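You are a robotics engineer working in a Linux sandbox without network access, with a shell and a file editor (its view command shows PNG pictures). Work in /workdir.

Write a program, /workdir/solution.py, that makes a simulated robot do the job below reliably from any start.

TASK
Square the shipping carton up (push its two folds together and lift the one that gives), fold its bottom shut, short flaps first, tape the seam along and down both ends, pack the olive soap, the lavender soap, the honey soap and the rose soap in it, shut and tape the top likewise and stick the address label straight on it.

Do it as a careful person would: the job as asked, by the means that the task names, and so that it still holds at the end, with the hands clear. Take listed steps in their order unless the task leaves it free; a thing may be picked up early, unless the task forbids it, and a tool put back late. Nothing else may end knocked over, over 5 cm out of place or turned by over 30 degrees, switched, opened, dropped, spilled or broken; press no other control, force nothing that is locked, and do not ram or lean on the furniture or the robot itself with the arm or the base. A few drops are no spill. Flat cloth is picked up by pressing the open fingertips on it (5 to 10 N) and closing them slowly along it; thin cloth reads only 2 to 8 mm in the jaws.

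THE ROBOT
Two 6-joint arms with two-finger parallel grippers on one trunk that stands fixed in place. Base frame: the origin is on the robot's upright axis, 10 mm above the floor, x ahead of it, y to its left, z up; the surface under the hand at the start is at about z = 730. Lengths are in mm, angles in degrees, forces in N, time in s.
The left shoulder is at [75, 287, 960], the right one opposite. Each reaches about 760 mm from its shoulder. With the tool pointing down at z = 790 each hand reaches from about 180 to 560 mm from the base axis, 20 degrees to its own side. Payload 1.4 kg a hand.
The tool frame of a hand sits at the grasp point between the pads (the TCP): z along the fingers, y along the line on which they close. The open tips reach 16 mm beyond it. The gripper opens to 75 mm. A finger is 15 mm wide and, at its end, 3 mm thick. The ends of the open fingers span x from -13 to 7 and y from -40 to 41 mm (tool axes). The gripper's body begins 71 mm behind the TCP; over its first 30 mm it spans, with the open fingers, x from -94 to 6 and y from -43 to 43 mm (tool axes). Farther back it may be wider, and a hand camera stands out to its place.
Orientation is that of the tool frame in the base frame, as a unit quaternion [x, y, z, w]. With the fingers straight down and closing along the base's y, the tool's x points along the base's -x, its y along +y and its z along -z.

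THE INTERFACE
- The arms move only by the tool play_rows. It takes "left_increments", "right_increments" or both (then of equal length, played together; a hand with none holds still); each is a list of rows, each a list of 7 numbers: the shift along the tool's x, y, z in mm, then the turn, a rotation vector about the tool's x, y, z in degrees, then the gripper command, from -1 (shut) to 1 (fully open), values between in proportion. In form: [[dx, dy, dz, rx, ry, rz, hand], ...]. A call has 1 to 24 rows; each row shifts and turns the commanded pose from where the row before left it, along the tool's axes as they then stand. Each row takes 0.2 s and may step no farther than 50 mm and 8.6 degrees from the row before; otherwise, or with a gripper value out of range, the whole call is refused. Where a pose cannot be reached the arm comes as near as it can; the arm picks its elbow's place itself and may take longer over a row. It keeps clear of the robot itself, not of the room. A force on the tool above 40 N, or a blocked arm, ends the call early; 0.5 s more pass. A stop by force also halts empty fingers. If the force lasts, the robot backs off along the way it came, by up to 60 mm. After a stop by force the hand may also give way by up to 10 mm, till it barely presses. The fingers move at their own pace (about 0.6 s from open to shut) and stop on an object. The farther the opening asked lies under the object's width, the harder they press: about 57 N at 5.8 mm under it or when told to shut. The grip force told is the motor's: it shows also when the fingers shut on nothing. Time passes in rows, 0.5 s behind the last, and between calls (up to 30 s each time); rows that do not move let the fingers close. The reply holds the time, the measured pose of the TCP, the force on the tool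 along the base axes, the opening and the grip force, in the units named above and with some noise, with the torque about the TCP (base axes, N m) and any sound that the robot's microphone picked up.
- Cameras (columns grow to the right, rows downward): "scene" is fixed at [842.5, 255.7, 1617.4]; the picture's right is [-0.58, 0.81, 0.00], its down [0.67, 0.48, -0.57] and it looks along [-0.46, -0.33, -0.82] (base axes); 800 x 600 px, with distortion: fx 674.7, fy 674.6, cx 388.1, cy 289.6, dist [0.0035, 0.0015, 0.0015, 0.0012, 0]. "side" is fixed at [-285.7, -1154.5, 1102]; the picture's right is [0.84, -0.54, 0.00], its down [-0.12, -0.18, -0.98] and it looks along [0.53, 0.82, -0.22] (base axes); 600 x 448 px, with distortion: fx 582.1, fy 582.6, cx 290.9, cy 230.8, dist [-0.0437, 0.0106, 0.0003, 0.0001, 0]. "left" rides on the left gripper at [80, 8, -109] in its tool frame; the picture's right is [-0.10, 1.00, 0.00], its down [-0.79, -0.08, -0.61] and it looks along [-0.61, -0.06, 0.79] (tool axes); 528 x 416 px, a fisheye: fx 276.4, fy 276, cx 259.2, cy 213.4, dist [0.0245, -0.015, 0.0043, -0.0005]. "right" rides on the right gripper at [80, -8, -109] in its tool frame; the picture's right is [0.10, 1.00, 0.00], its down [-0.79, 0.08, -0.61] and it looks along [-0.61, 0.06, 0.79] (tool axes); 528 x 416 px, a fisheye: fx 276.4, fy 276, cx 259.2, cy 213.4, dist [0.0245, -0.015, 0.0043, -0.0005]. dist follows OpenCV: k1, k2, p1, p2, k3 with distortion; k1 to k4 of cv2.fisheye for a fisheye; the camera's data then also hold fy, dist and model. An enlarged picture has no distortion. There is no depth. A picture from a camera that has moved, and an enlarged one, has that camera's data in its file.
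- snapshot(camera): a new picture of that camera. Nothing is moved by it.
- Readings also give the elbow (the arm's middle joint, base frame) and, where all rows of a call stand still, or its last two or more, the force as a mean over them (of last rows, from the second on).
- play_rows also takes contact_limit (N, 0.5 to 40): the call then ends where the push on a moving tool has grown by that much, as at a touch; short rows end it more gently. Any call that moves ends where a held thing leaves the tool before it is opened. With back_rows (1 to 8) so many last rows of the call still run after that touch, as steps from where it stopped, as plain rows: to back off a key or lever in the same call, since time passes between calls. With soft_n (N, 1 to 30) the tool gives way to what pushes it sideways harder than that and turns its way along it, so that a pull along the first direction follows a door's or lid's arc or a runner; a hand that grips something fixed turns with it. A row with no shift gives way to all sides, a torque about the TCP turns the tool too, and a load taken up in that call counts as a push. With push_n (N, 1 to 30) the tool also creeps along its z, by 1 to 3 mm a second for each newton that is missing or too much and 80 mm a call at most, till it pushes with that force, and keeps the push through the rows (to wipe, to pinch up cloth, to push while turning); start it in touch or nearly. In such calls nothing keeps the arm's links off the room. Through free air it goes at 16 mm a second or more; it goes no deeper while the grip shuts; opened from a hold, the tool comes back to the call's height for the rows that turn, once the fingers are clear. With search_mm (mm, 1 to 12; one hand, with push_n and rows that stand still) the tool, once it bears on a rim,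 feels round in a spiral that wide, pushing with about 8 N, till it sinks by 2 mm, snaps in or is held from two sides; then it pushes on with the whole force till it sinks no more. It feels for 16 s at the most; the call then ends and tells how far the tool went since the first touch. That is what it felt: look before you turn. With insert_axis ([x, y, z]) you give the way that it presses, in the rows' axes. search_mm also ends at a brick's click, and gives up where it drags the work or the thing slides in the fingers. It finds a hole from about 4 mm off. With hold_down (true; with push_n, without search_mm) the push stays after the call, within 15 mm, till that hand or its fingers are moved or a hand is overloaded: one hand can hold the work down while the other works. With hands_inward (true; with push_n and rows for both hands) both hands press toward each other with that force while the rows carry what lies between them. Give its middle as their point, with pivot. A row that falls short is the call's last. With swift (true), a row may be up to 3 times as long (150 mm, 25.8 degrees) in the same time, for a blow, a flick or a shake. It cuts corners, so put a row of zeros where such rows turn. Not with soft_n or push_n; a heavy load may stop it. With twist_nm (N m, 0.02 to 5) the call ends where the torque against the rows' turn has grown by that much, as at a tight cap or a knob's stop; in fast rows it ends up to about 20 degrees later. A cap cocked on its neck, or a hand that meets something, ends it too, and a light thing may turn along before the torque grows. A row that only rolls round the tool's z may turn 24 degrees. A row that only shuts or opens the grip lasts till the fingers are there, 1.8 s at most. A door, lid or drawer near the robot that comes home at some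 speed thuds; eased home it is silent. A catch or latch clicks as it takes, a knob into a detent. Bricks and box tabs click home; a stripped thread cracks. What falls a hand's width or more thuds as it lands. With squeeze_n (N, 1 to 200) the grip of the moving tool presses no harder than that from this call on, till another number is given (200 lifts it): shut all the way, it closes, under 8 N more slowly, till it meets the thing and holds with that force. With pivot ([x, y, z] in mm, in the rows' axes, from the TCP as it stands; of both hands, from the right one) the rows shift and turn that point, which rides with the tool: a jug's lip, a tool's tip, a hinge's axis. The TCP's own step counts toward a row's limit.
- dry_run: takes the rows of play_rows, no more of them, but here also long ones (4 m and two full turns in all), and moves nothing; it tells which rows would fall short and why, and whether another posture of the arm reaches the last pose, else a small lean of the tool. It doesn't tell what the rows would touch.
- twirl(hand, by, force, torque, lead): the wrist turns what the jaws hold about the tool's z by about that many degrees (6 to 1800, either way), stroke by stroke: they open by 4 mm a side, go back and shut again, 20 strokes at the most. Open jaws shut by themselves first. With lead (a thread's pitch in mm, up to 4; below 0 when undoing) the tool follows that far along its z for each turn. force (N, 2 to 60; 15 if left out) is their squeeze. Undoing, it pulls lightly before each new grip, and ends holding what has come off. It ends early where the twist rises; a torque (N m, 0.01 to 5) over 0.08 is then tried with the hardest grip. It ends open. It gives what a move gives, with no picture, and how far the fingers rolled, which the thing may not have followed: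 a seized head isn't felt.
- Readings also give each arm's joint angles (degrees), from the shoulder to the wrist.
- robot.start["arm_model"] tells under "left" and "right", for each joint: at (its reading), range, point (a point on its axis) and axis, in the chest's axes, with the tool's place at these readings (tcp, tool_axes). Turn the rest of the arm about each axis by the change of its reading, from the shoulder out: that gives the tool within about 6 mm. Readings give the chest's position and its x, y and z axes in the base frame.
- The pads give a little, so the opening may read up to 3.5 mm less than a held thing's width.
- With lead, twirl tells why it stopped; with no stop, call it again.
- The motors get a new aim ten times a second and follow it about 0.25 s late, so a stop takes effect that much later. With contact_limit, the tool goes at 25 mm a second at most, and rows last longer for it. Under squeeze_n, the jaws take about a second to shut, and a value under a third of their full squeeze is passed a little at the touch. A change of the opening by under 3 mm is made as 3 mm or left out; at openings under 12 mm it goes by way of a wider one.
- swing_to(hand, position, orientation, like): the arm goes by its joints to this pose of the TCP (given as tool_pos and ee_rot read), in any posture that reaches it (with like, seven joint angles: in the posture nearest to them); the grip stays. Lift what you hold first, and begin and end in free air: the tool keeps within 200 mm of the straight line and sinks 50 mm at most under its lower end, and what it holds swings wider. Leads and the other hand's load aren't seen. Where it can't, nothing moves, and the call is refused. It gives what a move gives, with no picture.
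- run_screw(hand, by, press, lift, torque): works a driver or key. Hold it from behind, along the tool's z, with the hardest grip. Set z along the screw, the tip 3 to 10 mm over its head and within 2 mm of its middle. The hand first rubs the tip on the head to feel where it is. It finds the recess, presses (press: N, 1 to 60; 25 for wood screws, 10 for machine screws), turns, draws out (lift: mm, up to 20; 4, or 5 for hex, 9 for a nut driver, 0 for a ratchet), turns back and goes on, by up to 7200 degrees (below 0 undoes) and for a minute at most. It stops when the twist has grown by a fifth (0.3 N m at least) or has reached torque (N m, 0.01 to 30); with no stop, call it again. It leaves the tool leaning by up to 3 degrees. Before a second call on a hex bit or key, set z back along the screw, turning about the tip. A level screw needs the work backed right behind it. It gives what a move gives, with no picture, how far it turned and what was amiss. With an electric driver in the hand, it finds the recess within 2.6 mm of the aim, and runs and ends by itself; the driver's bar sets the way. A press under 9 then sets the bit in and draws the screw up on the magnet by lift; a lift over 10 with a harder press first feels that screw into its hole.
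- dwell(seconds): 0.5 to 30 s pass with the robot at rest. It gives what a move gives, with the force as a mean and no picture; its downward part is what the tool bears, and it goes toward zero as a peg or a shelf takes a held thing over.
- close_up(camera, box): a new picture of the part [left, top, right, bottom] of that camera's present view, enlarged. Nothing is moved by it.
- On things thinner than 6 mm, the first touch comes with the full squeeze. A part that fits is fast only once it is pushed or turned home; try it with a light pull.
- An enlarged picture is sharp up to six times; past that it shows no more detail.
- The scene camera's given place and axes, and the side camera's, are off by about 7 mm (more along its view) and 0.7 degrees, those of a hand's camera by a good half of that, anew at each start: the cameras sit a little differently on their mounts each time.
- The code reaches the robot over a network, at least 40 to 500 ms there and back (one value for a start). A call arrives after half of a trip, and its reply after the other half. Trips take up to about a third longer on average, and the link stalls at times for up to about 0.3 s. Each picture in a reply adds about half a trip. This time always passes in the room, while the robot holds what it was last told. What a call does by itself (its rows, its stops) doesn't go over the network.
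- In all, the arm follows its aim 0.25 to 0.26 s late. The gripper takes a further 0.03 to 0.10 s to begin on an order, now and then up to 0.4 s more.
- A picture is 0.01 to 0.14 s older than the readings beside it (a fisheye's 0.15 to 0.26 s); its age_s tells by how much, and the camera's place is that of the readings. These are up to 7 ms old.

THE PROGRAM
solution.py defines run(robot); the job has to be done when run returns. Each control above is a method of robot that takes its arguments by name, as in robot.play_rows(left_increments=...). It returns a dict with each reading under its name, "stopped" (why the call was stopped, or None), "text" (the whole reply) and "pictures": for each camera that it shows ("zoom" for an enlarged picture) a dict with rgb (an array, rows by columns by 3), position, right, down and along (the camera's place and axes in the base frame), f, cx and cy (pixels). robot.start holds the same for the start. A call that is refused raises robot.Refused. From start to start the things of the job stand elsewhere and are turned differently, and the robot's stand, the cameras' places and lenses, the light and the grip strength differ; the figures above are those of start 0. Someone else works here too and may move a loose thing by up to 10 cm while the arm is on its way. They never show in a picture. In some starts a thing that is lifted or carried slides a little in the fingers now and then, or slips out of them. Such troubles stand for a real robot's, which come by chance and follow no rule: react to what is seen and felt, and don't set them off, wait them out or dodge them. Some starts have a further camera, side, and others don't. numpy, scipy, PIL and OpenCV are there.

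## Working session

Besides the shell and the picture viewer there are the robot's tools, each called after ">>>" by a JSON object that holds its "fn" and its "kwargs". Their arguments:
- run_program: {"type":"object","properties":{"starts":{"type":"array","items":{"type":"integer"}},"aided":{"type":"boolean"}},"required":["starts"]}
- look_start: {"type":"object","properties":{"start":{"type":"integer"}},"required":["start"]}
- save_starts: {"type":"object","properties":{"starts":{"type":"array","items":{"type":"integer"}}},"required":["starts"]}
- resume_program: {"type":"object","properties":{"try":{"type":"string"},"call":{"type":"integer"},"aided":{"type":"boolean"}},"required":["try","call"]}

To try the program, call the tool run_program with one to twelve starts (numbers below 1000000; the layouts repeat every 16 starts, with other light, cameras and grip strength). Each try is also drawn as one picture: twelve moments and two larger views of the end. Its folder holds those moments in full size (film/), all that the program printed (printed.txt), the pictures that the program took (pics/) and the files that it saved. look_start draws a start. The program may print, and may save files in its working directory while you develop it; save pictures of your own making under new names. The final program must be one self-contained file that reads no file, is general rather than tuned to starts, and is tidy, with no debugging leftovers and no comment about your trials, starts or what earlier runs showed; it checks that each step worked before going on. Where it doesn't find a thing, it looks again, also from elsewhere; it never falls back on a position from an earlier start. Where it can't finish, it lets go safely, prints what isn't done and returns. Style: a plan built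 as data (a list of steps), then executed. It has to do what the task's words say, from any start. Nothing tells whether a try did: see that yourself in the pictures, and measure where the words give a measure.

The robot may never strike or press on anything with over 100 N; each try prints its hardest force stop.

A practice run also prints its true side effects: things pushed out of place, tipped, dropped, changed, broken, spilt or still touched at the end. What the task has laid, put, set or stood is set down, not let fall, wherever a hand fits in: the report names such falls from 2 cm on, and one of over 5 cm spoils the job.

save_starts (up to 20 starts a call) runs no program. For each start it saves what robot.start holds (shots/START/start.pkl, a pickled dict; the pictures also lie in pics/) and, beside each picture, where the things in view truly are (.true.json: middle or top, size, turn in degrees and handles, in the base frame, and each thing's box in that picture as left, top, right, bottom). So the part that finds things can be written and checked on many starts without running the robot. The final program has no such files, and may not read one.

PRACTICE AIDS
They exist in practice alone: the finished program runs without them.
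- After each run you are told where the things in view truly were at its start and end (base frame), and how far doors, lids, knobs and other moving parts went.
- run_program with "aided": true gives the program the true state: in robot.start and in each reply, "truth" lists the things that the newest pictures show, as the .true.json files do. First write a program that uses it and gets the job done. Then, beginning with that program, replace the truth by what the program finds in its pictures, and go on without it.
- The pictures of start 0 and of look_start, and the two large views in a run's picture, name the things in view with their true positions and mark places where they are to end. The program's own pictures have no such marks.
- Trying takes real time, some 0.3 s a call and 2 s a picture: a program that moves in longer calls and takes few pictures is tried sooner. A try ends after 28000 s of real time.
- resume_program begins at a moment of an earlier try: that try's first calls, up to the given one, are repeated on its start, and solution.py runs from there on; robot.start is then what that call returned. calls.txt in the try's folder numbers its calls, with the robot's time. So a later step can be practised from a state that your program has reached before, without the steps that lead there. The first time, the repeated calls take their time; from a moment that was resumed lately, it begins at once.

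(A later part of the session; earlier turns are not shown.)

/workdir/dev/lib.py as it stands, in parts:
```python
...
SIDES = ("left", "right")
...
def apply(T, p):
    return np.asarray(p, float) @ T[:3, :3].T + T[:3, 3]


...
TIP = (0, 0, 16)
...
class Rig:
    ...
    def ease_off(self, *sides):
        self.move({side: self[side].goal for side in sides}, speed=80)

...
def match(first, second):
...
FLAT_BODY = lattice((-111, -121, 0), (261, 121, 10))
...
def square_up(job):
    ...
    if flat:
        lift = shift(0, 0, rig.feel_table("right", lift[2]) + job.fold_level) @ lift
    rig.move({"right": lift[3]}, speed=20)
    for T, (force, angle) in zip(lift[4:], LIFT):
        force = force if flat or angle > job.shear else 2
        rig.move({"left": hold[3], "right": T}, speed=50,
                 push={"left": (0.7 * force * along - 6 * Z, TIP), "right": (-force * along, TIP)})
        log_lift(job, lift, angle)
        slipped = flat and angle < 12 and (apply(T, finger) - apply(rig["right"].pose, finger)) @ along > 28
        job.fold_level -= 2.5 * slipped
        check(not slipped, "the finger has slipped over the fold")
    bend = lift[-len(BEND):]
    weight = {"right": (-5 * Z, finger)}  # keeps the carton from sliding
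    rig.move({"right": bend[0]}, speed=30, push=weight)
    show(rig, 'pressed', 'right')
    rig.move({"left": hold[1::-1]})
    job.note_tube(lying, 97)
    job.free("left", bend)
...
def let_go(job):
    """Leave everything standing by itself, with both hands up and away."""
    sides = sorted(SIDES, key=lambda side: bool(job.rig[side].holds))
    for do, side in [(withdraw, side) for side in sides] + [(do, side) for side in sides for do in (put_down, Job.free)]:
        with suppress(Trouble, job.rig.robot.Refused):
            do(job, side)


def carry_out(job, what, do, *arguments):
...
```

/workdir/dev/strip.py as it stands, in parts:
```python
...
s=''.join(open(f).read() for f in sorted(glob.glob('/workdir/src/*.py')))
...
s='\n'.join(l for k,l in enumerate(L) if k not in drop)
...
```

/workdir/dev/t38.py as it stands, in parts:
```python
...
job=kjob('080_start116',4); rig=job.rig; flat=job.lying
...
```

```bash
cd /workdir && python3 - <<'E'
import glob,re
out=[]
for f in sorted(glob.glob('runs/*/printed.txt')+glob.glob('runs/*/log*.txt')):
    L=[l for l in open(f) if re.match(r'.*\blift \d+ r',l)]
    cur=[[float(x) for x in re.findall(r'-?\d+\.?\d*',l[l.index('lift'):])] for l in L]
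    k=0
    while k<len(cur):
        g=[cur[k]];k+=1
        while k<len(cur) and not(cur[k][0]==2 and g[-1][0]!=2) and len(g)<6: g.append(cur[k]);k+=1
        try: out.append(f.split('/')[1].ljust(13)+' | '.join(f"a{int(v[0])} r{int(v[1])},{int(v[3])} F{int(v[4])} l{int(v[7])} g{int(v[1]-v[7])}" for v in g[:4]))
        except Exception as e: pass
print(len(out)); print('\n'.join(out[-60:]))
E
ls runs/111_start260 runs/104_start202; sed -n 125,140p runs/111_start260/calls.txt | cut -c1-250
```

```text
111
089_start153 a2 r252,11 F3 l-117 g369 | a2 r248,11 F12 l-115 g363 | a10 r246,29 F13 l-115 g361 | a12 r238,37 F18 l-116 g354
089_start154 a2 r251,8 F5 l-119 g370 | a2 r246,9 F10 l-116 g362 | a10 r244,29 F13 l-116 g360 | a12 r238,37 F20 l-116 g354
089_start155 a2 r253,10 F6 l-117 g370 | a2 r248,11 F14 l-115 g363 | a10 r246,30 F14 l-115 g361 | a12 r242,37 F21 l-113 g355
089_start156 a2 r253,8 F4 l-116 g369 | a2 r248,9 F12 l-114 g362 | a10 r246,28 F11 l-114 g360 | a12 r242,37 F18 l-112 g354
089_start157 a2 r253,9 F3 l-117 g370 | a2 r249,10 F12 l-114 g363 | a10 r247,28 F14 l-114 g361 | a12 r241,38 F20 l-113 g354
089_start159 a2 r252,8 F5 l-117 g369 | a2 r248,9 F10 l-115 g363 | a10 r246,29 F13 l-115 g361 | a12 r241,37 F19 l-115 g356
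095_start173 a2 r253,8 F5 l-117 g370 | a2 r249,10 F13 l-115 g364 | a10 r246,30 F14 l-115 g361 | a12 r242,37 F21 l-113 g355
098_start164 a2 r253,8 F5 l-118 g371 | a2 r248,11 F13 l-115 g363 | a10 r246,30 F12 l-116 g362 | a12 r241,37 F20 l-114 g355
101_start169 a2 r249,10 F3 l-120 g369 | a2 r245,10 F10 l-117 g362 | a10 r243,30 F11 l-117 g360 | a12 r238,37 F17 l-116 g354
101_start170 a2 r251,11 F5 l-119 g370 | a2 r246,11 F11 l-116 g362 | a10 r244,31 F13 l-116 g360 | a12 r238,38 F22 l-116 g354
101_start171 a2 r252,9 F6 l-117 g369 | a2 r249,9 F14 l-115 g364 | a10 r247,29 F13 l-115 g362 | a12 r241,37 F21 l-114 g355
101_start172 a2 r252,9 F2 l-118 g370 | a2 r247,10 F13 l-115 g362 | a10 r245,29 F11 l-116 g361 | a12 r240,38 F17 l-114 g354
101_start177 a2 r251,9 F4 l-118 g369 | a2 r246,11 F13 l-116 g362 | a10 r245,30 F12 l-116 g361 | a12 r238,37 F21 l-116 g354
101_start178 a2 r251,8 F4 l-119 g370 | a2 r247,10 F11 l-116 g363 | a10 r244,28 F12 l-116 g360 | a12 r239,36 F19 l-116 g355
101_start180 a2 r252,9 F3 l-119 g371 | a2 r247,9 F14 l-116 g363 | a10 r245,29 F12 l-116 g361 | a12 r239,37 F22 l-115 g354
101_start181 a2 r249,9 F3 l-120 g369 | a2 r244,10 F12 l-118 g362 | a10 r242,29 F13 l-118 g360 | a12 r236,38 F22 l-118 g354
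101_start182 a2 r252,9 F6 l-115 g367 | a2 r248,10 F12 l-112 g360 | a10 r246,30 F12 l-112 g358 | a12 r240,37 F19 l-111 g351
101_start189 a2 r251,7 F4 l-118 g369 | a2 r248,9 F15 l-115 g363 | a10 r245,28 F12 l-115 g360 | a12 r240,36 F22 l-114 g354
101_start190 a2 r253,9 F4 l-116 g369 | a2 r250,9 F12 l-114 g364 | a10 r247,29 F12 l-114 g361 | a12 r243,37 F19 l-113 g356
101_start191 a2 r252,9 F5 l-118 g370 | a2 r248,10 F12 l-115 g363 | a10 r246,29 F12 l-115 g361 | a12 r240,38 F21 l-115 g355
104_start192 a2 r251,8 F5 l-118 g369 | a2 r247,10 F11 l-116 g363 | a10 r245,29 F14 l-116 g361 | a12 r239,37 F22 l-115 g354
104_start193 a2 r252,8 F6 l-117 g369 | a2 r249,9 F12 l-114 g363 | a10 r246,28 F14 l-114 g360 | a12 r239,37 F18 l-115 g354
104_start194 a2 r253,7 F5 l-116 g369 | a2 r249,8 F15 l-114 g363 | a10 r248,27 F13 l-114 g362 | a12 r242,36 F19 l-113 g355
104_start195 a2 r251,10 F7 l-118 g369 | a2 r247,11 F15 l-116 g363 | a10 r244,31 F12 l-116 g360 | a12 r238,40 F19 l-115 g353
104_start196 a2 r253,10 F6 l-117 g370 | a2 r248,11 F15 l-114 g362 | a10 r246,31 F15 l-114 g360 | a12 r240,39 F23 l-113 g353
104_start197 a2 r251,8 F5 l-117 g368 | a2 r246,10 F15 l-115 g361 | a10 r244,29 F14 l-115 g359 | a12 r238,37 F21 l-114 g352
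104_start198 a2 r252,7 F4 l-115 g367 | a2 r247,10 F10 l-113 g360 | a10 r245,30 F12 l-113 g358 | a12 r240,37 F18 l-111 g351
104_start199 a2 r251,9 F5 l-119 g370 | a2 r246,11 F10 l-117 g363 | a10 r244,29 F13 l-117 g361 | a12 r239,38 F22 l-116 g355
104_start200 a2 r252,10 F6 l-118 g370 | a2 r247,10 F15 l-115 g362 | a10 r245,31 F11 l-116 g361 | a12 r240,39 F20 l-114 g354
104_start201 a2 r252,10 F3 l-116 g368 | a2 r248,10 F14 l-113 g361 | a10 r246,29 F13 l-113 g359 | a12 r239,36 F16 l-114 g353
104_start202 a2 r241,18 F-1 l-118 g359 | a2 r199,29 F-1 l-96 g295 | a2 r251,7 F6 l-118 g369 | a2 r247,7 F14 l-116 g363
104_start202 a20 r239,53 F9 l-117 g356 | a35 r225,88 F7 l-118 g343
104_start204 a2 r253,9 F3 l-116 g369 | a2 r249,11 F11 l-114 g363 | a10 r246,30 F12 l-114 g360 | a12 r242,38 F18 l-112 g354
105_start203 a2 r253,9 F5 l-117 g370 | a2 r249,10 F13 l-115 g364 | a10 r246,29 F13 l-115 g361 | a12 r240,37 F20 l-115 g355
105_start205 a2 r252,8 F4 l-118 g370 | a2 r248,10 F15 l-115 g363 | a10 r246,29 F14 l-115 g361 | a12 r239,38 F19 l-114 g353
105_start206 a2 r252,9 F4 l-118 g370 | a2 r247,11 F12 l-116 g363 | a10 r245,29 F12 l-116 g361 | a12 r240,37 F19 l-115 g355
105_start207 a2 r253,9 F3 l-117 g370 | a2 r249,10 F12 l-114 g363 | a10 r246,30 F13 l-114 g360 | a12 r240,37 F20 l-114 g354
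105_start208 a2 r253,8 F7 l-117 g370 | a2 r249,10 F15 l-114 g363 | a10 r246,29 F14 l-114 g360 | a12 r239,38 F21 l-115 g354
105_start210 a2 r252,9 F3 l-117 g369 | a2 r248,9 F13 l-114 g362 | a10 r246,29 F13 l-114 g360 | a12 r240,36 F19 l-114 g354
105_start211 a2 r251,8 F7 l-119 g370 | a2 r247,10 F15 l-117 g364 | a10 r245,29 F15 l-117 g362 | a12 r239,37 F22 l-116 g355
105_start213 a2 r252,11 F7 l-118 g370 | a2 r247,12 F12 l-115 g362 | a10 r246,31 F13 l-115 g361 | a12 r239,40 F18 l-115 g354
105_start215 a2 r253,9 F5 l-117 g370 | a2 r248,10 F13 l-115 g363 | a10 r246,29 F14 l-115 g361 | a12 r240,39 F19 l-114 g354
105_start216 a2 r250,10 F6 l-118 g368 | a2 r246,11 F14 l-116 g362 | a10 r244,29 F12 l-117 g361 | a12 r239,38 F22 l-115 g354
105_start217 a2 r251,10 F3 l-118 g369 | a2 r247,10 F12 l-116 g363 | a10 r245,30 F10 l-116 g361 | a12 r240,37 F17 l-115 g355
105_start220 a2 r250,8 F4 l-119 g369 | a2 r245,11 F10 l-116 g361 | a10 r244,30 F12 l-116 g360 | a12 r239,37 F19 l-114 g353
106_start209 a2 r251,8 F5 l-118 g369 | a2 r247,9 F14 l-115 g362 | a10 r245,29 F13 l-115 g360 | a12 r239,37 F20 l-115 g354
106_start212 a2 r252,8 F4 l-119 g371 | a2 r247,8 F14 l-116 g363 | a10 r245,28 F10 l-116 g361 | a12 r240,36 F19 l-115 g355
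106_start214 a2 r251,8 F3 l-116 g367 | a2 r246,8 F13 l-114 g360 | a10 r245,28 F12 l-114 g359 | a12 r238,37 F19 l-114 g352
106_start218 a2 r252,10 F6 l-118 g370 | a2 r247,11 F11 l-116 g363 | a10 r245,30 F11 l-116 g361 | a12 r240,39 F19 l-115 g355
106_start220 a2 r252,9 F3 l-117 g369 | a2 r247,10 F12 l-114 g361 | a10 r245,30 F12 l-114 g359 | a12 r240,37 F18 l-113 g353
106_start221 a2 r251,8 F4 l-118 g369 | a2 r247,9 F10 l-115 g362 | a10 r244,28 F14 l-115 g359 | a12 r239,37 F18 l-115 g354
106_start222 a2 r253,9 F3 l-117 g370 | a2 r249,10 F13 l-115 g364 | a10 r247,29 F15 l-115 g362 | a12 r243,36 F20 l-114 g357
106_start223 a2 r251,9 F3 l-118 g369 | a2 r246,10 F13 l-116 g362 | a10 r244,30 F12 l-116 g360 | a12 r239,37 F21 l-115 g354
106_start226 a2 r253,7 F3 l-117 g370 | a2 r249,9 F11 l-114 g363 | a10 r247,27 F13 l-114 g361 | a12 r240,38 F16 l-114 g354
106_start229 a2 r253,9 F7 l-117 g370 | a2 r249,9 F12 l-114 g363 | a10 r246,30 F14 l-114 g360 | a12 r239,38 F19 l-114 g353
106_start231 a2 r251,7 F5 l-119 g370 | a2 r247,9 F12 l-116 g363 | a10 r245,29 F12 l-116 g361 | a12 r240,37 F19 l-115 g355
106_start236 a2 r252,9 F4 l-116 g368 | a2 r247,10 F12 l-113 g360 | a10 r246,30 F12 l-113 g359 | a12 r239,37 F19 l-114 g353
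108_start241 a2 r253,9 F6 l-117 g370 | a2 r249,11 F12 l-113 g362 | a10 r247,30 F13 l-113 g360 | a12 r243,38 F19 l-112 g355
108_start245 a2 r251,10 F5 l-118 g369 | a2 r247,11 F11 l-116 g363 | a10 r245,30 F14 l-116 g361 | a12 r237,38 F22 l-117 g354
108_start251 a2 r253,8 F5 l-117 g370 | a2 r249,9 F14 l-114 g363 | a10 r248,28 F12 l-114 g362 | a12 r243,36 F21 l-113 g356
runs/104_start202:
000_scene_leave.png
001_scene_leave.png
002_scene_fail.png
003_scene_bent.png
004_scene_nudged.png
005_scene_nudged.png
006_scene_nudged.png
007_scene_pinched.png
008_scene_towed.png
009_scene_short.png
010_scene_short.png
011_scene_wedge.png
012_scene_near55.png
013_scene_both.png
014_scene_roll.png
015_scene_roll.png
016_scene_fail.png
017_scene_clasp.png
018_scene_roll.png
019_scene_roll.png
020_scene_roll.png
021_scene_clasp.png
022_scene_clasp.png
023_scene_pinched.png
024_scene_towed.png
025_scene_leave.png
026_scene_leave.png
027_scene_leave.png
028_scene_leave.png
029_scene_leave.png
030_scene_towed.png
031_scene_short.png
032_scene_short.png
033_scene_wedge.png
034_scene_near55.png
035_scene_both.png
036_scene_roll.png
037_scene_roll.png
038_scene_roll.png
039_scene_shut.png
040_scene_laid.png
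041_scene_done.png
calls.txt
film
film.png
log.txt
pics
printed.txt
rec_0058_survey.pkl
rec_0063_olive.pkl
rec_0067_olive.pkl
rec_0080_honey.pkl
rec_0083_honey.pkl
rec_0097_carton.pkl
rec_0111_carton.pkl
rec_0135_carton.pkl
rec_0148_carton.pkl
rec_0178_carton.pkl
rec_0186_carton.pkl
rec_0195_carton.pkl
rec_0203_carton.pkl
rec_0219_carton.pkl
rec_0234_carton.pkl
rec_0247_carton.pkl
rec_0259_carton.pkl
rec_0276_carton.pkl
rec_0288_carton.pkl
rec_0293_gun.pkl
rec_0297_gun.pkl
rec_0301_held.pkl
rec_0309_held.pkl
rec_0339_held.pkl
rec_0345_gun.pkl
rec_0350_carton.pkl
rec_0353_carton.pkl
rec_0357_tape.pkl
rec_0361_tape.pkl
rec_0364_tape.pkl
rec_0367_tape.pkl
rec_0370_tape.pkl
rec_0373_tape.pkl
rec_0386_carton.pkl
rec_0392_gun.pkl
rec_0395_gun.pkl
rec_0399_held.pkl
rec_0407_held.pkl
rec_0432_held.pkl
rec_0438_gun.pkl
rec_0442_carton.pkl
rec_0445_tape.pkl
rec_0449_tape.pkl
rec_0464_carton.pkl
rec_0477_carton.pkl
rec_0482_stance.pkl
rec_0499_carton.pkl
rec_0502_stance.pkl
rec_0518_carton.pkl
rec_0523_olive.pkl
rec_0527_olive.pkl
rec_0540_carton.pkl
rec_0543_carton.pkl
rec_0546_olive.pkl
rec_0549_olive.pkl
rec_0571_lavender.pkl
rec_0575_lavender.pkl
rec_0588_carton.pkl
rec_0592_honey.pkl
rec_0596_honey.pkl
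rec_0610_carton.pkl
rec_0614_rose.pkl
rec_0617_rose.pkl
rec_0631_rose.pkl
rec_0645_carton.pkl
rec_0661_carton.pkl
rec_0673_carton.pkl
rec_0686_carton.pkl
rec_0703_carton.pkl
rec_0714_carton.pkl
rec_0719_gun.pkl
rec_0723_gun.pkl
rec_0727_held.pkl
rec_0735_held.pkl
rec_0760_held.pkl
rec_0766_gun.pkl
rec_0770_carton.pkl
rec_0773_tape.pkl
rec_0777_tape.pkl
rec_0782_label.pkl
rec_0793_seat.pkl
rec_0815_stuck.pkl
rec_0830_stuck.pkl
rec_0834_gun.pkl
s1.pkl
s10.pkl
s11.pkl
s12.pkl
s13.pkl
s14.pkl
s15.pkl
s16.pkl
s17.pkl
s18.pkl
s19.pkl
s2.pkl
s20.pkl
s21.pkl
s22.pkl
s23.pkl
s24.pkl
s25.pkl
s26.pkl
s27.pkl
s28.pkl
s29.pkl
s3.pkl
s4.pkl
s5.pkl
s6.pkl
s7.pkl
s8.pkl
s9.pkl
solution.py

runs/111_start260:
calls.txt
film
film.png
pics
printed.txt
solution.py
125 263.7 s play_rows
126 265.7 s play_rows
127 267.1 s play_rows
128 269.0 s play_rows
129 270.7 s play_rows
130 272.3 s play_rows
131 273.8 s play_rows
132 275.7 s play_rows
133 277.0 s play_rows
134 279.7 s play_rows
135 281.4 s play_rows
136 284.3 s play_rows
137 289.3 s play_rows
138 291.6 s play_rows
139 295.1 s play_rows
140 296.5 s dwell
```

```bash
cd /workdir && cat dev/exp.py; cat dev/mk.sh; grep -n "withdraw\|let_go\|ease_off" src/*.py; python3 - <<'E'
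import sys
sys.path.insert(0,'dev'); from ed import *
sub('eb_square','''        slipped = flat and angle < 12 and (apply(T, finger) - apply(rig["right"].pose, finger)) @ along > 28
''','''        span = (apply(rig["right"].pose, finger) - apply(rig["left"].pose, TIP)) @ along
        slipped = flat and angle < 12 and span < np.ptp(FLAT_BODY[:, 0]) - 32
''')
sub('z_plan','''    sides = sorted(SIDES, key=lambda side: bool(job.rig[side].holds))
''','''    with suppress(Trouble, job.rig.robot.Refused):
        job.rig.ease_off(*SIDES)  # together: they may be pushing against each other
    sides = sorted(SIDES, key=lambda side: bool(job.rig[side].holds))
''')
E
grep -n "def lattice" -A6 src/*.py
```

```text
def run(robot): dev_run(robot,tries=8)
#!/bin/bash
cd /workdir; cat $(LC_ALL=C ls src/*.py) dev/base.py dev/stand.py "$@" > solution.py; python3 -m py_compile solution.py; cat $(LC_ALL=C ls src/*.py) > dev/lib.py
src/b_rig.py:243:    def ease_off(self, *sides):
src/e_job.py:174:                rig.ease_off(side)
src/eb_square.py:113:        rig.ease_off(*paths)
src/g_tape.py:76:    rig.ease_off("left")
src/g_tape.py:89:    rig.ease_off("left")
src/h_turn.py:78:    rig.ease_off(side)
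src/j_label.py:168:    rig.ease_off(*SIDES)
src/z_plan.py:33:def withdraw(job, side):
src/z_plan.py:41:    rig.ease_off(side)
src/z_plan.py:55:def let_go(job):
src/z_plan.py:58:    for do, side in [(withdraw, side) for side in sides] + [(do, side) for side in sides for do in (put_down, Job.free)]:
src/z_plan.py:74:            let_go(job)
src/z_plan.py:84:    let_go(job)
src/ab_room.py:128:def lattice(low, high, gap=45):
src/ab_room.py-129-    return np.array(list(product(*(np.linspace(a, b, 2 + int((b - a) / gap)) for a, b in zip(low, high)))))
src/ab_room.py-130-
src/ab_room.py-131-
src/ab_room.py-132-def carried(poses, points):
src/ab_room.py-133-    """Points given in the axes of a pose, at each of many poses."""
src/ab_room.py-134-    poses = np.asarray(poses)
```

```bash
cd /workdir && cmp solution.py old/clean_111.py && echo same; diff -r old/src_111 src; grep -n "def dev_run" -A45 dev/base.py dev/stand.py | cut -c1-220; sed -n 155,200p src/e_job.py
```

```text
same
diff -r old/src_111/eb_square.py src/eb_square.py
144c144,145
<         slipped = flat and angle < 12 and (apply(T, finger) - apply(rig["right"].pose, finger)) @ along > 28
---
>         span = (apply(rig["right"].pose, finger) - apply(rig["left"].pose, TIP)) @ along
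>         slipped = flat and angle < 12 and span < np.ptp(FLAT_BODY[:, 0]) - 32
diff -r old/src_111/z_plan.py src/z_plan.py
56a57,58
>     with suppress(Trouble, job.rig.robot.Refused):
>         job.rig.ease_off(*SIDES)  # together: they may be pushing against each other
dev/stand.py:37:def dev_run(robot,first=0,last=99,path=None,tries=1,resume=()):
dev/stand.py-38-    if robot.start['time_s']>1:
dev/stand.py-39-        def miss(p): d=pickle.load(open(f'/workdir/runs/{p[0]}/s{p[1]}.pkl','rb')); return sum(np.linalg.norm(d['hands'][h]['read'][:3,3]-robot.start[h+'_tool_pos']) for h in SIDES)
dev/stand.py-40-        path,first=min(resume,key=miss)
dev/stand.py-41-    global TRIES; TRIES=tries
dev/stand.py-42-    job=JOB[0]=load_job(robot,f'{path}/s{first}') if path else Job(Spy(robot))
dev/stand.py-43-    first%=100; plain=let_go
dev/stand.py-44-    def letting(job):
dev/stand.py-45-        plain(job)
dev/stand.py-46-        if job.gun_amiss and k<28: n=100*(job.attempt+1)+k; keep_job(job,f's{n}'); log(f' kept {n} [{job.rig.robot.n}]')
dev/stand.py-47-    globals()['let_go']=letting
dev/stand.py-48-    for k,(what,do,*args) in list(enumerate(PLAN))[first:last]:
dev/stand.py-49-        if k>first: keep_job(job,f's{k}')
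dev/stand.py-50-        log(f'#{k} [{job.rig.robot.n}] {job.rig.reply["time_s"]:.0f}s',what)
dev/stand.py-51-        if not carry_out(job,what,do,*args): log('GAVE UP'); return
dev/stand.py-52-    if k+1==len(PLAN): let_go(job); DEV(job,'done',(),None,400)
dev/stand.py-53-    keep_job(job,f's{k+1}'); log(f'#{k+1} [{job.rig.robot.n}] end')
dev/stand.py-54-def DEV_MISHAP(job,e):
dev/stand.py-55-    log(f'TROUBLE [{job.rig.robot.n}]',str(e)[:110] if isinstance(e,Trouble) else traceback.format_exc()[-900:],'@'+'>'.join(f'{x.name}' for x in traceback.extract_tb(e.__traceback__)[1:-1])); DEV(job,'fa
dev/stand.py-56-def log_lift(job,lift,angle):
dev/stand.py-57-    if OFFLINE or angle>35: return
dev/stand.py-58-    r=job.rig; L=inv(job.lying); p=apply(L@r['right'].pose,(0,39*np.sign(lift[0][:3,1]@job.lying[:3,0]),16))
dev/stand.py-59-    log('   lift',angle,'r',I(p),'F',I(L[:3,:3]@r['right'].force),'l',I(apply(L@r['left'].pose,TIP)),'felt',round(apply(L@lift[2],(0,39*np.sign(lift[0][:3,1]@job.lying[:3,0]),16))[2],1))
dev/stand.py-60-    if os.environ.get('LIFTPIC') and angle in(2,12,35): DEV(job,'lift',(),apply(job.lying,(200,0,30)),300)
        """Draw a thing toward the robot, under shut fingertips that press on its top."""
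        rig, solids = self.rig, moved(solids, self.scene[name])
        itself, others = Room(rig.table, solids), Room(rig.table, rig.solids(name))
        for least, nearer, (side, point, way) in product((10, 2), (0, 15, 30), self.pulls(name, [middle])):
            drop, beside = (entry(point - far * way + 200 * Z, -Z, solids) for far in (nearer, nearer + 10))
            if not drop < 200 or not beside < drop + 6:
                continue
            paths = np.array([pose(point - (nearer + far) * way + (200 - drop + up) * Z)
                              for far, up in ((0, 50), (0, 0), (90, 0), (90, 50))]) @ RAKES[:, None]
            paths = paths[inverse(side, paths[:, 1])[1] > 1]
            marks = np.minimum(itself.ease(side, shift(0, 0, 15) @ paths[:, :2]), others.ease(side, paths))
            if marks.max(initial=0) > least:
                path = paths[np.where(marks > least, marks - 15 * paths[:, 0, 2, 2] - 20 * slipping(paths[:, 0], Z), -99).argmax()]
                log('  paw', side[0], I(point), round(heading(way)), nearer, 'tilt', round(math.degrees(math.acos(-path[0, 2, 2]))), 'slip', slipping(path[:1], Z))
                self.approach({side: path}, 0)
                lower = rig.land({side: path[1]})[side]
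                for T, pull in ((path[1], 0), (path[2], 0.4)):
                    rig.move({side: lower @ T}, speed=40, spin=20, push={side: (-force * (Z + pull * way), TIP)})
                    DEV(self, 'pawed', [side], point, 420)
                rig.ease_off(side)
                rig.move({side: path[3]})
                return self.scene.note(name, pose(-70 * way) @ self.scene[name])
        raise Trouble(f"no hand can move the {name}")

    def note_tube(self, lying, shear):
        self.lying, self.shear = pose((*lying[:2, 3], self.rig.table), rotv(Z * heading(lying[:3, 0]))), shear
        self.rig.things["carton"] = tube_solids(self.lying, shear)

    def note_box(self, box=None, flaps=None, shear=None):
        self.box = self.box if box is None else box
        self.flaps = self.flaps if flaps is None else list(flaps)
        self.shear = shear or self.shear
        self.rig.things["carton"] = carton_solids(self.box, self.rim, self.flaps, self.shear)

    def see_carton(self, sides=SIDES, worked=(), doubt=lambda: False):
        """Find the carton again, lying or standing, and the angles of the flaps that were worked on."""
        views = []
        for allowed in (0.12, 0.2, 0.3):
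            before = self.lying if self.box is None else self.box
            if self.box is None:
                points = np.vstack([corners(solid) for solid in tube_solids(self.lying, self.shear)])
                views.append(self.watch(sides, points, 55, 420, views, -0.4 * self.lying[:3, 1]))
            else:
                self.note_box()
                points = apply(self.box, [(x, y, self.rim) for x in (-110, 0, 110) for y in (-75, 75)])
                views.append(self.watch(sides, points, earlier=views))
```

```bash
cd /workdir && python3 dev/strip.py /workdir/solution.py && python3 -c "
import solution as s, numpy as np
print(np.ptp(s.FLAT_BODY[:,0])-32, len(s.PLAN))" && cp solution.py old/clean_113.py && cp -r src old/src_113; grep -n "open(\|pickle\|truth\|np.load\|imread\|imwrite" solution.py
```

```text
undefined []
unused [] attrs []
 local table_look {'bright'}
3245 lines; long []
twice []
340.0 29
```

>>> {"fn": "run_program", "kwargs": {"starts": [268,269,270,271,272,273,274,275,276,277,278,279]}}

```text
start 268: the program ran to its end; ended at 1274 s after 711 calls; force stops 0; side effects: none; picture: runs/113_start268/film.png
truly, at the start (base frame, mm): olive soap middle [591.0, 196.0, 751.0], turned 173.0 degrees; shipping carton inside top [508.0, -110.0, 813.0], turned -116.0 degrees; lavender soap middle [419.0, 137.0, 751.0], turned 16.0 degrees; honey soap middle [568.0, 60.0, 751.0], turned 77.0 degrees; rose soap middle [496.0, 291.0, 751.0], turned 67.0 degrees; address label middle [704.0, 11.0, 810.0], turned -95.0 degrees; shipping carton back bottom flap middle [403.0, -226.0, 745.0], turned to 0.0 degrees (shut 90.0, open 0.0); shipping carton front bottom flap middle [468.0, -91.0, 736.0], turned to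 0.0 degrees (shut 90.0, open 0.0); shipping carton right bottom flap middle [391.0, -259.0, 739.0], turned to -0.0 degrees (shut 90.0, open 0.0); shipping carton left bottom flap middle [487.0, -61.0, 743.0], turned to 0.0 degrees (shut 90.0, open 0.0); shipping carton back wall middle [478.0, -262.0, 745.0], turned to 178.0 degrees (shut 90.0, open 0.0); shipping carton right wall middle [463.0, -294.0, 739.0], turned to 2.0 degrees (shut 90.0, open 0.0); shipping carton left wall middle [559.0, -96.0, 743.0], turned to 2.0 degrees (shut 90.0, open 0.0)
truly, at the end (base frame, mm): shipping carton middle [527.0, -100.0, 782.0], turned -56.0 degrees; olive soap middle [505.0, -174.0, 758.0], turned 121.0 degrees; shipping carton inside top [463.0, -143.0, 742.0], turned -56.0 degrees; lavender soap middle [443.0, -100.0, 758.0], turned -57.0 degrees; honey soap middle [507.0, -182.0, 791.0], turned 124.0 degrees; rose soap middle [449.0, -95.0, 791.0], turned 121.0 degrees; address label middle [417.0, -149.0, 830.0], turned -145.0 degrees; shipping carton back top flap middle [435.0, -170.0, 827.0], turned to 90.2 degrees (shut 90.0, open 0.0); shipping carton back wall middle [403.0, -191.0, 782.0], turned to 92.6 degrees (shut 90.0, open 0.0); shipping carton right top flap middle [505.0, -207.0, 824.0], turned to 89.9 degrees (shut 90.0, open 0.0); shipping carton left top flap middle [425.0, -84.0, 824.0], turned to 89.9 degrees (shut 90.0, open 0.0); shipping carton front top flap middle [495.0, -121.0, 827.0], turned to 90.2 degrees (shut 90.0, open 0.0); shipping carton right wall middle [527.0, -238.0, 782.0], turned to 87.4 degrees (shut 90.0, open 0.0); shipping carton back bottom flap middle [435.0, -170.0, 736.0], turned to 90.0 degrees (shut 90.0, open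 0.0); shipping carton left wall middle [402.0, -53.0, 782.0], turned to 87.4 degrees (shut 90.0, open 0.0); shipping carton right bottom flap middle [505.0, -207.0, 740.0], turned to 89.7 degrees (shut 90.0, open 0.0)
truly, parts that move: shipping carton back bottom flap turns from 90 (shut) to 0 (open) degrees: 0 at the start, -3.1 to 90.3 on the way, 90 at the end; shipping carton front bottom flap turns from 90 (shut) to 0 (open) degrees: 0 at the start, -2 to 90.3 on the way, 90 at the end; shipping carton right bottom flap turns from 90 (shut) to 0 (open) degrees: -0 at the start, -0 to 126.3 on the way, 89.7 at the end; shipping carton left bottom flap turns from 90 (shut) to 0 (open) degrees: 0 at the start, 0 to 114.6 on the way, 89.7 at the end; shipping carton back wall turns from 90 (shut) to 0 (open) degrees: 178 at the start, 45.2 to 178 on the way, 92.6 at the end; shipping carton right wall turns from 90 (shut) to 0 (open) degrees: 2 at the start, 2 to 134.8 on the way, 87.4 at the end; shipping carton left wall turns from 90 (shut) to 0 (open) degrees: 2 at the start, 2 to 134.8 on the way, 87.4 at the end; shipping carton back top flap turns from 90 (shut) to 0 (open) degrees: 0 at the start, -1.9 to 90.3 on the way, 90.2 at the end
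Could not move the soaps out of the way: stopped in row 3 (left hand): the held thing left the tool; the commanded pose is now the measured one
Could not fold the first short bottom flap: a short flap has not taken its fold
Could not pack soap 2 of 4: stopped in row 10 (left hand): the held thing left the tool; the commanded pose is now the measured one
The carton is packed, taped and labelled.

start 269: the program ran to its end; ended at 1267 s after 671 calls; force stops 0; side effects: none; picture: runs/113_start269/film.png
truly, at the start (base frame, mm): shipping carton middle [392.0, -241.0, 732.0], turned -9.0 degrees; olive soap middle [334.0, -3.0, 747.0], turned -22.0 degrees; shipping carton inside top [386.0, -280.0, 809.0], turned -9.0 degrees; lavender soap middle [289.0, 152.0, 747.0], turned -20.0 degrees; honey soap middle [448.0, -3.0, 747.0], turned -97.0 degrees; rose soap middle [529.0, 157.0, 747.0], turned 97.0 degrees; address label middle [555.0, -39.0, 806.0], turned -71.0 degrees; shipping carton left top flap middle [370.0, -157.0, 739.0], turned to 0.0 degrees (shut 90.0, open 0.0); shipping carton left wall middle [358.0, -236.0, 739.0], turned to 2.0 degrees (shut 90.0, open 0.0); shipping carton front top flap middle [406.0, -159.0, 732.0], turned to 0.0 degrees (shut 90.0, open 0.0); shipping carton left bottom flap middle [345.0, -315.0, 739.0], turned to 0.0 degrees (shut 90.0, open 0.0); shipping carton front bottom flap middle [379.0, -324.0, 732.0], turned to 0.0 degrees (shut 90.0, open 0.0); shipping carton back top flap middle [554.0, -182.0, 742.0], turned to 0.0 degrees (shut 90.0, open 0.0); shipping carton back wall middle [540.0, -265.0, 742.0], turned to 178.0 degrees (shut 90.0, open 0.0); shipping carton right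 top flap middle [588.0, -192.0, 735.0], turned to -0.0 degrees (shut 90.0, open 0.0); shipping carton back bottom flap middle [527.0, -348.0, 742.0], turned to 0.0 degrees (shut 90.0, open 0.0)
truly, at the end (base frame, mm): shipping carton middle [494.0, -271.0, 778.0], turned -71.0 degrees; olive soap middle [457.0, -348.0, 754.0], turned 108.0 degrees; shipping carton inside top [422.0, -296.0, 738.0], turned -71.0 degrees; lavender soap middle [421.0, -245.0, 754.0], turned -70.0 degrees; honey soap middle [450.0, -347.0, 787.0], turned -71.0 degrees; rose soap middle [421.0, -249.0, 787.0], turned -67.0 degrees; address label middle [375.0, -291.0, 826.0], turned -161.0 degrees; shipping carton back top flap middle [387.0, -315.0, 824.0], turned to 90.2 degrees (shut 90.0, open 0.0); shipping carton left top flap middle [400.0, -229.0, 820.0], turned to 89.9 degrees (shut 90.0, open 0.0); shipping carton back wall middle [351.0, -328.0, 778.0], turned to 92.6 degrees (shut 90.0, open 0.0); shipping carton front top flap middle [458.0, -284.0, 824.0], turned to 90.2 degrees (shut 90.0, open 0.0); shipping carton right top flap middle [445.0, -370.0, 820.0], turned to 89.9 degrees (shut 90.0, open 0.0); shipping carton left wall middle [386.0, -194.0, 778.0], turned to 87.4 degrees (shut 90.0, open 0.0); shipping carton back bottom flap middle [387.0, -315.0, 732.0], turned to 90.0 degrees (shut 90.0, open 0.0); shipping carton right wall middle [459.0, -405.0, 778.0], turned to 87.4 degrees (shut 90.0, open 0.0); shipping carton left bottom flap middle [400.0, -229.0, 736.0], turned to 89.7 degrees (shut 90.0, open 0.0)
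truly, parts that move: shipping carton left top flap turns from 90 (shut) to 0 (open) degrees: 0 at the start, 0 to 101 on the way, 89.9 at the end; shipping carton left wall turns from 90 (shut) to 0 (open) degrees: 2 at the start, 2 to 134.2 on the way, 87.4 at the end; shipping carton front top flap turns from 90 (shut) to 0 (open) degrees: 0 at the start, -2 to 90.3 on the way, 90.2 at the end; shipping carton left bottom flap turns from 90 (shut) to 0 (open) degrees: 0 at the start, 0 to 119.8 on the way, 89.7 at the end; shipping carton front bottom flap turns from 90 (shut) to 0 (open) degrees: 0 at the start, -1.9 to 90.3 on the way, 90 at the end; shipping carton back top flap turns from 90 (shut) to 0 (open) degrees: 0 at the start, -2 to 90.3 on the way, 90.2 at the end; shipping carton back wall turns from 90 (shut) to 0 (open) degrees: 178 at the start, 45.8 to 178 on the way, 92.6 at the end; shipping carton right top flap turns from 90 (shut) to 0 (open) degrees: -0 at the start, -0 to 101 on the way, 89.9 at the end
Could not pack soap 3 of 4: the honey soap is not in the fingers
The carton is packed, taped and labelled.

start 270: the program ran to its end; ended at 1184 s after 641 calls; force stops 0; side effects: none; picture: runs/113_start270/film.png
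truly, at the start (base frame, mm): shipping carton middle [494.0, -123.0, 746.0], turned -72.0 degrees; olive soap middle [399.0, 35.0, 761.0], turned -161.0 degrees; shipping carton inside top [456.0, -135.0, 823.0], turned -72.0 degrees; lavender soap middle [402.0, 225.0, 761.0], turned 18.0 degrees; honey soap middle [543.0, 87.0, 761.0], turned 28.0 degrees; rose soap middle [531.0, 189.0, 761.0], turned -90.0 degrees; address label middle [598.0, 263.0, 819.0], turned -77.0 degrees; shipping carton left bottom flap middle [407.0, -114.0, 753.0], turned to 0.0 degrees (shut 90.0, open 0.0); shipping carton front bottom flap middle [414.0, -149.0, 746.0], turned to 0.0 degrees (shut 90.0, open 0.0); shipping carton left wall middle [483.0, -89.0, 753.0], turned to 2.0 degrees (shut 90.0, open 0.0); shipping carton back bottom flap middle [460.0, -291.0, 755.0], turned to 0.0 degrees (shut 90.0, open 0.0); shipping carton left top flap middle [559.0, -65.0, 753.0], turned to 0.0 degrees (shut 90.0, open 0.0); shipping carton front top flap middle [573.0, -97.0, 746.0], turned to 0.0 degrees (shut 90.0, open 0.0); shipping carton back wall middle [540.0, -266.0, 755.0], turned to 178.0 degrees (shut 90.0, open 0.0); shipping carton right bottom flap middle [474.0, -323.0, 749.0], turned to -0.0 degrees (shut 90.0, open 0.0); shipping carton right wall middle [550.0, -299.0, 749.0], turned to 2.0 degrees (shut 90.0, open 0.0)
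truly, at the end (base frame, mm): shipping carton middle [549.0, -90.0, 792.0], turned -52.0 degrees; olive soap middle [534.0, -175.0, 768.0], turned -50.0 degrees; shipping carton inside top [489.0, -138.0, 752.0], turned -52.0 degrees; lavender soap middle [461.0, -93.0, 768.0], turned -52.0 degrees; honey soap middle [525.0, -185.0, 801.0], turned 128.0 degrees; rose soap middle [460.0, -101.0, 801.0], turned -51.0 degrees; address label middle [445.0, -143.0, 839.0], turned -141.0 degrees; shipping carton back top flap middle [462.0, -167.0, 837.0], turned to 90.2 degrees (shut 90.0, open 0.0); shipping carton back wall middle [432.0, -190.0, 792.0], turned to 92.6 degrees (shut 90.0, open 0.0); shipping carton right top flap middle [535.0, -199.0, 834.0], turned to 89.9 degrees (shut 90.0, open 0.0); shipping carton left top flap middle [446.0, -81.0, 834.0], turned to 89.9 degrees (shut 90.0, open 0.0); shipping carton front top flap middle [519.0, -114.0, 837.0], turned to 90.2 degrees (shut 90.0, open 0.0); shipping carton back bottom flap middle [462.0, -167.0, 746.0], turned to 90.0 degrees (shut 90.0, open 0.0); shipping carton right wall middle [560.0, -228.0, 792.0], turned to 87.4 degrees (shut 90.0, open 0.0); shipping carton left wall middle [421.0, -52.0, 792.0], turned to 87.4 degrees (shut 90.0, open 0.0); shipping carton right bottom flap middle [535.0, -199.0, 750.0], turned to 89.7 degrees (shut 90.0, open 0.0)
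truly, parts that move: shipping carton left bottom flap turns from 90 (shut) to 0 (open) degrees: 0 at the start, 0 to 121.3 on the way, 89.7 at the end; shipping carton front bottom flap turns from 90 (shut) to 0 (open) degrees: 0 at the start, -1.9 to 90.3 on the way, 90 at the end; shipping carton left wall turns from 90 (shut) to 0 (open) degrees: 2 at the start, 2 to 135 on the way, 87.4 at the end; shipping carton back bottom flap turns from 90 (shut) to 0 (open) degrees: 0 at the start, -3.5 to 90.3 on the way, 90 at the end; shipping carton left top flap turns from 90 (shut) to 0 (open) degrees: 0 at the start, 0 to 101 on the way, 89.9 at the end; shipping carton front top flap turns from 90 (shut) to 0 (open) degrees: 0 at the start, -1.4 to 90.3 on the way, 90.2 at the end; shipping carton back wall turns from 90 (shut) to 0 (open) degrees: 178 at the start, 45 to 178 on the way, 92.6 at the end; shipping carton right bottom flap turns from 90 (shut) to 0 (open) degrees: -0 at the start, -0 to 126.3 on the way, 89.7 at the end
The carton is packed, taped and labelled.

start 271: the program ran to its end; ended at 1376 s after 648 calls; force stops 0; side effects: none; picture: runs/113_start271/film.png
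truly, at the start (base frame, mm): shipping carton middle [371.0, -282.0, 749.0], turned -12.0 degrees; olive soap middle [279.0, -11.0, 764.0], turned -34.0 degrees; shipping carton inside top [363.0, -321.0, 826.0], turned -12.0 degrees; lavender soap middle [301.0, 153.0, 764.0], turned 93.0 degrees; honey soap middle [473.0, -40.0, 764.0], turned -30.0 degrees; rose soap middle [486.0, 67.0, 764.0], turned -26.0 degrees; address label middle [592.0, -61.0, 822.0], turned -75.0 degrees; shipping carton left wall middle [337.0, -275.0, 756.0], turned to 2.0 degrees (shut 90.0, open 0.0); shipping carton left top flap middle [354.0, -197.0, 756.0], turned to 0.0 degrees (shut 90.0, open 0.0); shipping carton left bottom flap middle [320.0, -353.0, 756.0], turned to 0.0 degrees (shut 90.0, open 0.0); shipping carton front top flap middle [389.0, -200.0, 749.0], turned to 0.0 degrees (shut 90.0, open 0.0); shipping carton front bottom flap middle [354.0, -364.0, 749.0], turned to 0.0 degrees (shut 90.0, open 0.0); shipping carton back wall middle [518.0, -313.0, 758.0], turned to 178.0 degrees (shut 90.0, open 0.0); shipping carton back top flap middle [535.0, -231.0, 758.0], turned to 0.0 degrees (shut 90.0, open 0.0); shipping carton back bottom flap middle [501.0, -395.0, 758.0], turned to 0.0 degrees (shut 90.0, open 0.0); shipping carton right bottom flap middle [536.0, -399.0, 752.0], turned to -0.0 degrees (shut 90.0, open 0.0)
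truly, at the end (base frame, mm): shipping carton middle [459.0, -337.0, 795.0], turned -82.0 degrees; olive soap middle [407.0, -407.0, 771.0], turned 97.0 degrees; shipping carton inside top [383.0, -348.0, 755.0], turned -82.0 degrees; honey soap middle [415.0, -409.0, 804.0], turned -81.0 degrees; rose soap middle [397.0, -298.0, 804.0], turned 100.0 degrees; address label middle [337.0, -337.0, 842.0], turned -171.0 degrees; shipping carton back top flap middle [346.0, -360.0, 840.0], turned to 90.2 degrees (shut 90.0, open 0.0); shipping carton left top flap middle [375.0, -278.0, 837.0], turned to 89.9 degrees (shut 90.0, open 0.0); shipping carton front top flap middle [421.0, -343.0, 840.0], turned to 90.2 degrees (shut 90.0, open 0.0); shipping carton back wall middle [308.0, -366.0, 795.0], turned to 92.6 degrees (shut 90.0, open 0.0); shipping carton right top flap middle [393.0, -425.0, 837.0], turned to 89.9 degrees (shut 90.0, open 0.0); shipping carton left wall middle [367.0, -241.0, 795.0], turned to 87.4 degrees (shut 90.0, open 0.0); shipping carton left bottom flap middle [375.0, -278.0, 753.0], turned to 89.7 degrees (shut 90.0, open 0.0); shipping carton back bottom flap middle [346.0, -360.0, 749.0], turned to 90.0 degrees (shut 90.0, open 0.0); shipping carton right wall middle [399.0, -462.0, 795.0], turned to 87.4 degrees (shut 90.0, open 0.0); shipping carton front bottom flap middle [421.0, -343.0, 749.0], turned to 90.0 degrees (shut 90.0, open 0.0)
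truly, parts that move: shipping carton left wall turns from 90 (shut) to 0 (open) degrees: 2 at the start, 2 to 135 on the way, 87.4 at the end; shipping carton left top flap turns from 90 (shut) to 0 (open) degrees: 0 at the start, 0 to 101.1 on the way, 89.9 at the end; shipping carton left bottom flap turns from 90 (shut) to 0 (open) degrees: 0 at the start, 0 to 120.8 on the way, 89.7 at the end; shipping carton front top flap turns from 90 (shut) to 0 (open) degrees: 0 at the start, -2.8 to 90.3 on the way, 90.2 at the end; shipping carton front bottom flap turns from 90 (shut) to 0 (open) degrees: 0 at the start, -1.9 to 90.3 on the way, 90 at the end; shipping carton back wall turns from 90 (shut) to 0 (open) degrees: 178 at the start, 45 to 178 on the way, 92.6 at the end; shipping carton back top flap turns from 90 (shut) to 0 (open) degrees: 0 at the start, -2 to 90.3 on the way, 90.2 at the end; shipping carton back bottom flap turns from 90 (shut) to 0 (open) degrees: 0 at the start, -5.6 to 90.3 on the way, 90 at the end
The carton is packed, taped and labelled.

start 272: the program ran to its end; ended at 1347 s after 719 calls; force stops 0; side effects: none; picture: runs/113_start272/film.png
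truly, at the start (base frame, mm): shipping carton middle [339.0, -184.0, 738.0], turned -44.0 degrees; olive soap middle [295.0, 46.0, 753.0], turned -157.0 degrees; shipping carton inside top [312.0, -213.0, 815.0], turned -44.0 degrees; lavender soap middle [471.0, 208.0, 753.0], turned -164.0 degrees; honey soap middle [444.0, 40.0, 753.0], turned -55.0 degrees; rose soap middle [320.0, 248.0, 753.0], turned 90.0 degrees; address label middle [560.0, 27.0, 811.0], turned -119.0 degrees; shipping carton left wall middle [314.0, -160.0, 745.0], turned to 2.0 degrees (shut 90.0, open 0.0); shipping carton left bottom flap middle [258.0, -217.0, 745.0], turned to 0.0 degrees (shut 90.0, open 0.0); shipping carton left top flap middle [369.0, -102.0, 745.0], turned to 0.0 degrees (shut 90.0, open 0.0); shipping carton front bottom flap middle [281.0, -245.0, 738.0], turned to 0.0 degrees (shut 90.0, open 0.0); shipping carton front top flap middle [397.0, -124.0, 738.0], turned to 0.0 degrees (shut 90.0, open 0.0); shipping carton back wall middle [447.0, -289.0, 747.0], turned to 178.0 degrees (shut 90.0, open 0.0); shipping carton back bottom flap middle [389.0, -349.0, 747.0], turned to 0.0 degrees (shut 90.0, open 0.0); shipping carton back top flap middle [505.0, -228.0, 747.0], turned to 0.0 degrees (shut 90.0, open 0.0); shipping carton right wall middle [472.0, -313.0, 741.0], turned to 2.0 degrees (shut 90.0, open 0.0)
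truly, at the end (base frame, mm): shipping carton middle [490.0, -156.0, 784.0], turned -54.0 degrees; olive soap middle [469.0, -234.0, 760.0], turned -53.0 degrees; shipping carton inside top [428.0, -201.0, 744.0], turned -54.0 degrees; lavender soap middle [408.0, -150.0, 760.0], turned 127.0 degrees; honey soap middle [474.0, -236.0, 793.0], turned -55.0 degrees; rose soap middle [411.0, -156.0, 793.0], turned -52.0 degrees; address label middle [444.0, -159.0, 831.0], turned -144.0 degrees; shipping carton back top flap middle [400.0, -229.0, 829.0], turned to 90.2 degrees (shut 90.0, open 0.0); shipping carton back wall middle [369.0, -251.0, 784.0], turned to 92.6 degrees (shut 90.0, open 0.0); shipping carton right top flap middle [471.0, -264.0, 826.0], turned to 89.9 degrees (shut 90.0, open 0.0); shipping carton left top flap middle [388.0, -143.0, 826.0], turned to 89.9 degrees (shut 90.0, open 0.0); shipping carton front top flap middle [459.0, -178.0, 829.0], turned to 90.2 degrees (shut 90.0, open 0.0); shipping carton right wall middle [495.0, -294.0, 784.0], turned to 87.4 degrees (shut 90.0, open 0.0); shipping carton left wall middle [364.0, -113.0, 784.0], turned to 87.4 degrees (shut 90.0, open 0.0); shipping carton back bottom flap middle [400.0, -229.0, 738.0], turned to 90.0 degrees (shut 90.0, open 0.0); shipping carton right bottom flap middle [471.0, -264.0, 742.0], turned to 89.7 degrees (shut 90.0, open 0.0)
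truly, parts that move: shipping carton left wall turns from 90 (shut) to 0 (open) degrees: 2 at the start, 2 to 134.1 on the way, 87.4 at the end; shipping carton left bottom flap turns from 90 (shut) to 0 (open) degrees: 0 at the start, 0 to 115.1 on the way, 89.7 at the end; shipping carton left top flap turns from 90 (shut) to 0 (open) degrees: 0 at the start, 0 to 101 on the way, 89.9 at the end; shipping carton front bottom flap turns from 90 (shut) to 0 (open) degrees: 0 at the start, -1.8 to 90.3 on the way, 90 at the end; shipping carton front top flap turns from 90 (shut) to 0 (open) degrees: 0 at the start, -1.7 to 90.3 on the way, 90.2 at the end; shipping carton back wall turns from 90 (shut) to 0 (open) degrees: 178 at the start, 45.9 to 178 on the way, 92.6 at the end; shipping carton back bottom flap turns from 90 (shut) to 0 (open) degrees: 0 at the start, -6.6 to 90.3 on the way, 90 at the end; shipping carton back top flap turns from 90 (shut) to 0 (open) degrees: 0 at the start, -2 to 90.3 on the way, 90.2 at the end
Could not pack soap 2 of 4: stopped in row 13 (left hand): the held thing left the tool; the commanded pose is now the measured one
Could not pack soap 2 of 4: the lavender soap was out of reach
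Could not pack soap 4 of 4: stopped in row 6 (left hand): the held thing left the tool; the commanded pose is now the measured one
The carton is packed, taped and labelled.

start 273: the program ran to its end; ended at 1351 s after 719 calls; force stops 0; side effects: none; picture: runs/113_start273/film.png
truly, at the start (base frame, mm): shipping carton middle [369.0, -261.0, 737.0], turned -77.0 degrees; olive soap middle [380.0, -52.0, 752.0], turned -85.0 degrees; shipping carton inside top [331.0, -270.0, 814.0], turned -77.0 degrees; lavender soap middle [382.0, 39.0, 752.0], turned -7.0 degrees; honey soap middle [490.0, -16.0, 752.0], turned -8.0 degrees; rose soap middle [453.0, 138.0, 752.0], turned -119.0 degrees; address label middle [627.0, -72.0, 810.0], turned -121.0 degrees; shipping carton left bottom flap middle [283.0, -245.0, 743.0], turned to 0.0 degrees (shut 90.0, open 0.0); shipping carton left wall middle [361.0, -227.0, 743.0], turned to 2.0 degrees (shut 90.0, open 0.0); shipping carton front bottom flap middle [288.0, -280.0, 737.0], turned to 0.0 degrees (shut 90.0, open 0.0); shipping carton left top flap middle [439.0, -208.0, 743.0], turned to 0.0 degrees (shut 90.0, open 0.0); shipping carton front top flap middle [451.0, -242.0, 737.0], turned to 0.0 degrees (shut 90.0, open 0.0); shipping carton back bottom flap middle [322.0, -426.0, 746.0], turned to 0.0 degrees (shut 90.0, open 0.0); shipping carton back wall middle [404.0, -407.0, 746.0], turned to 178.0 degrees (shut 90.0, open 0.0); shipping carton back top flap middle [485.0, -387.0, 746.0], turned to 0.0 degrees (shut 90.0, open 0.0); shipping carton right bottom flap middle [334.0, -460.0, 740.0], turned to -0.0 degrees (shut 90.0, open 0.0)
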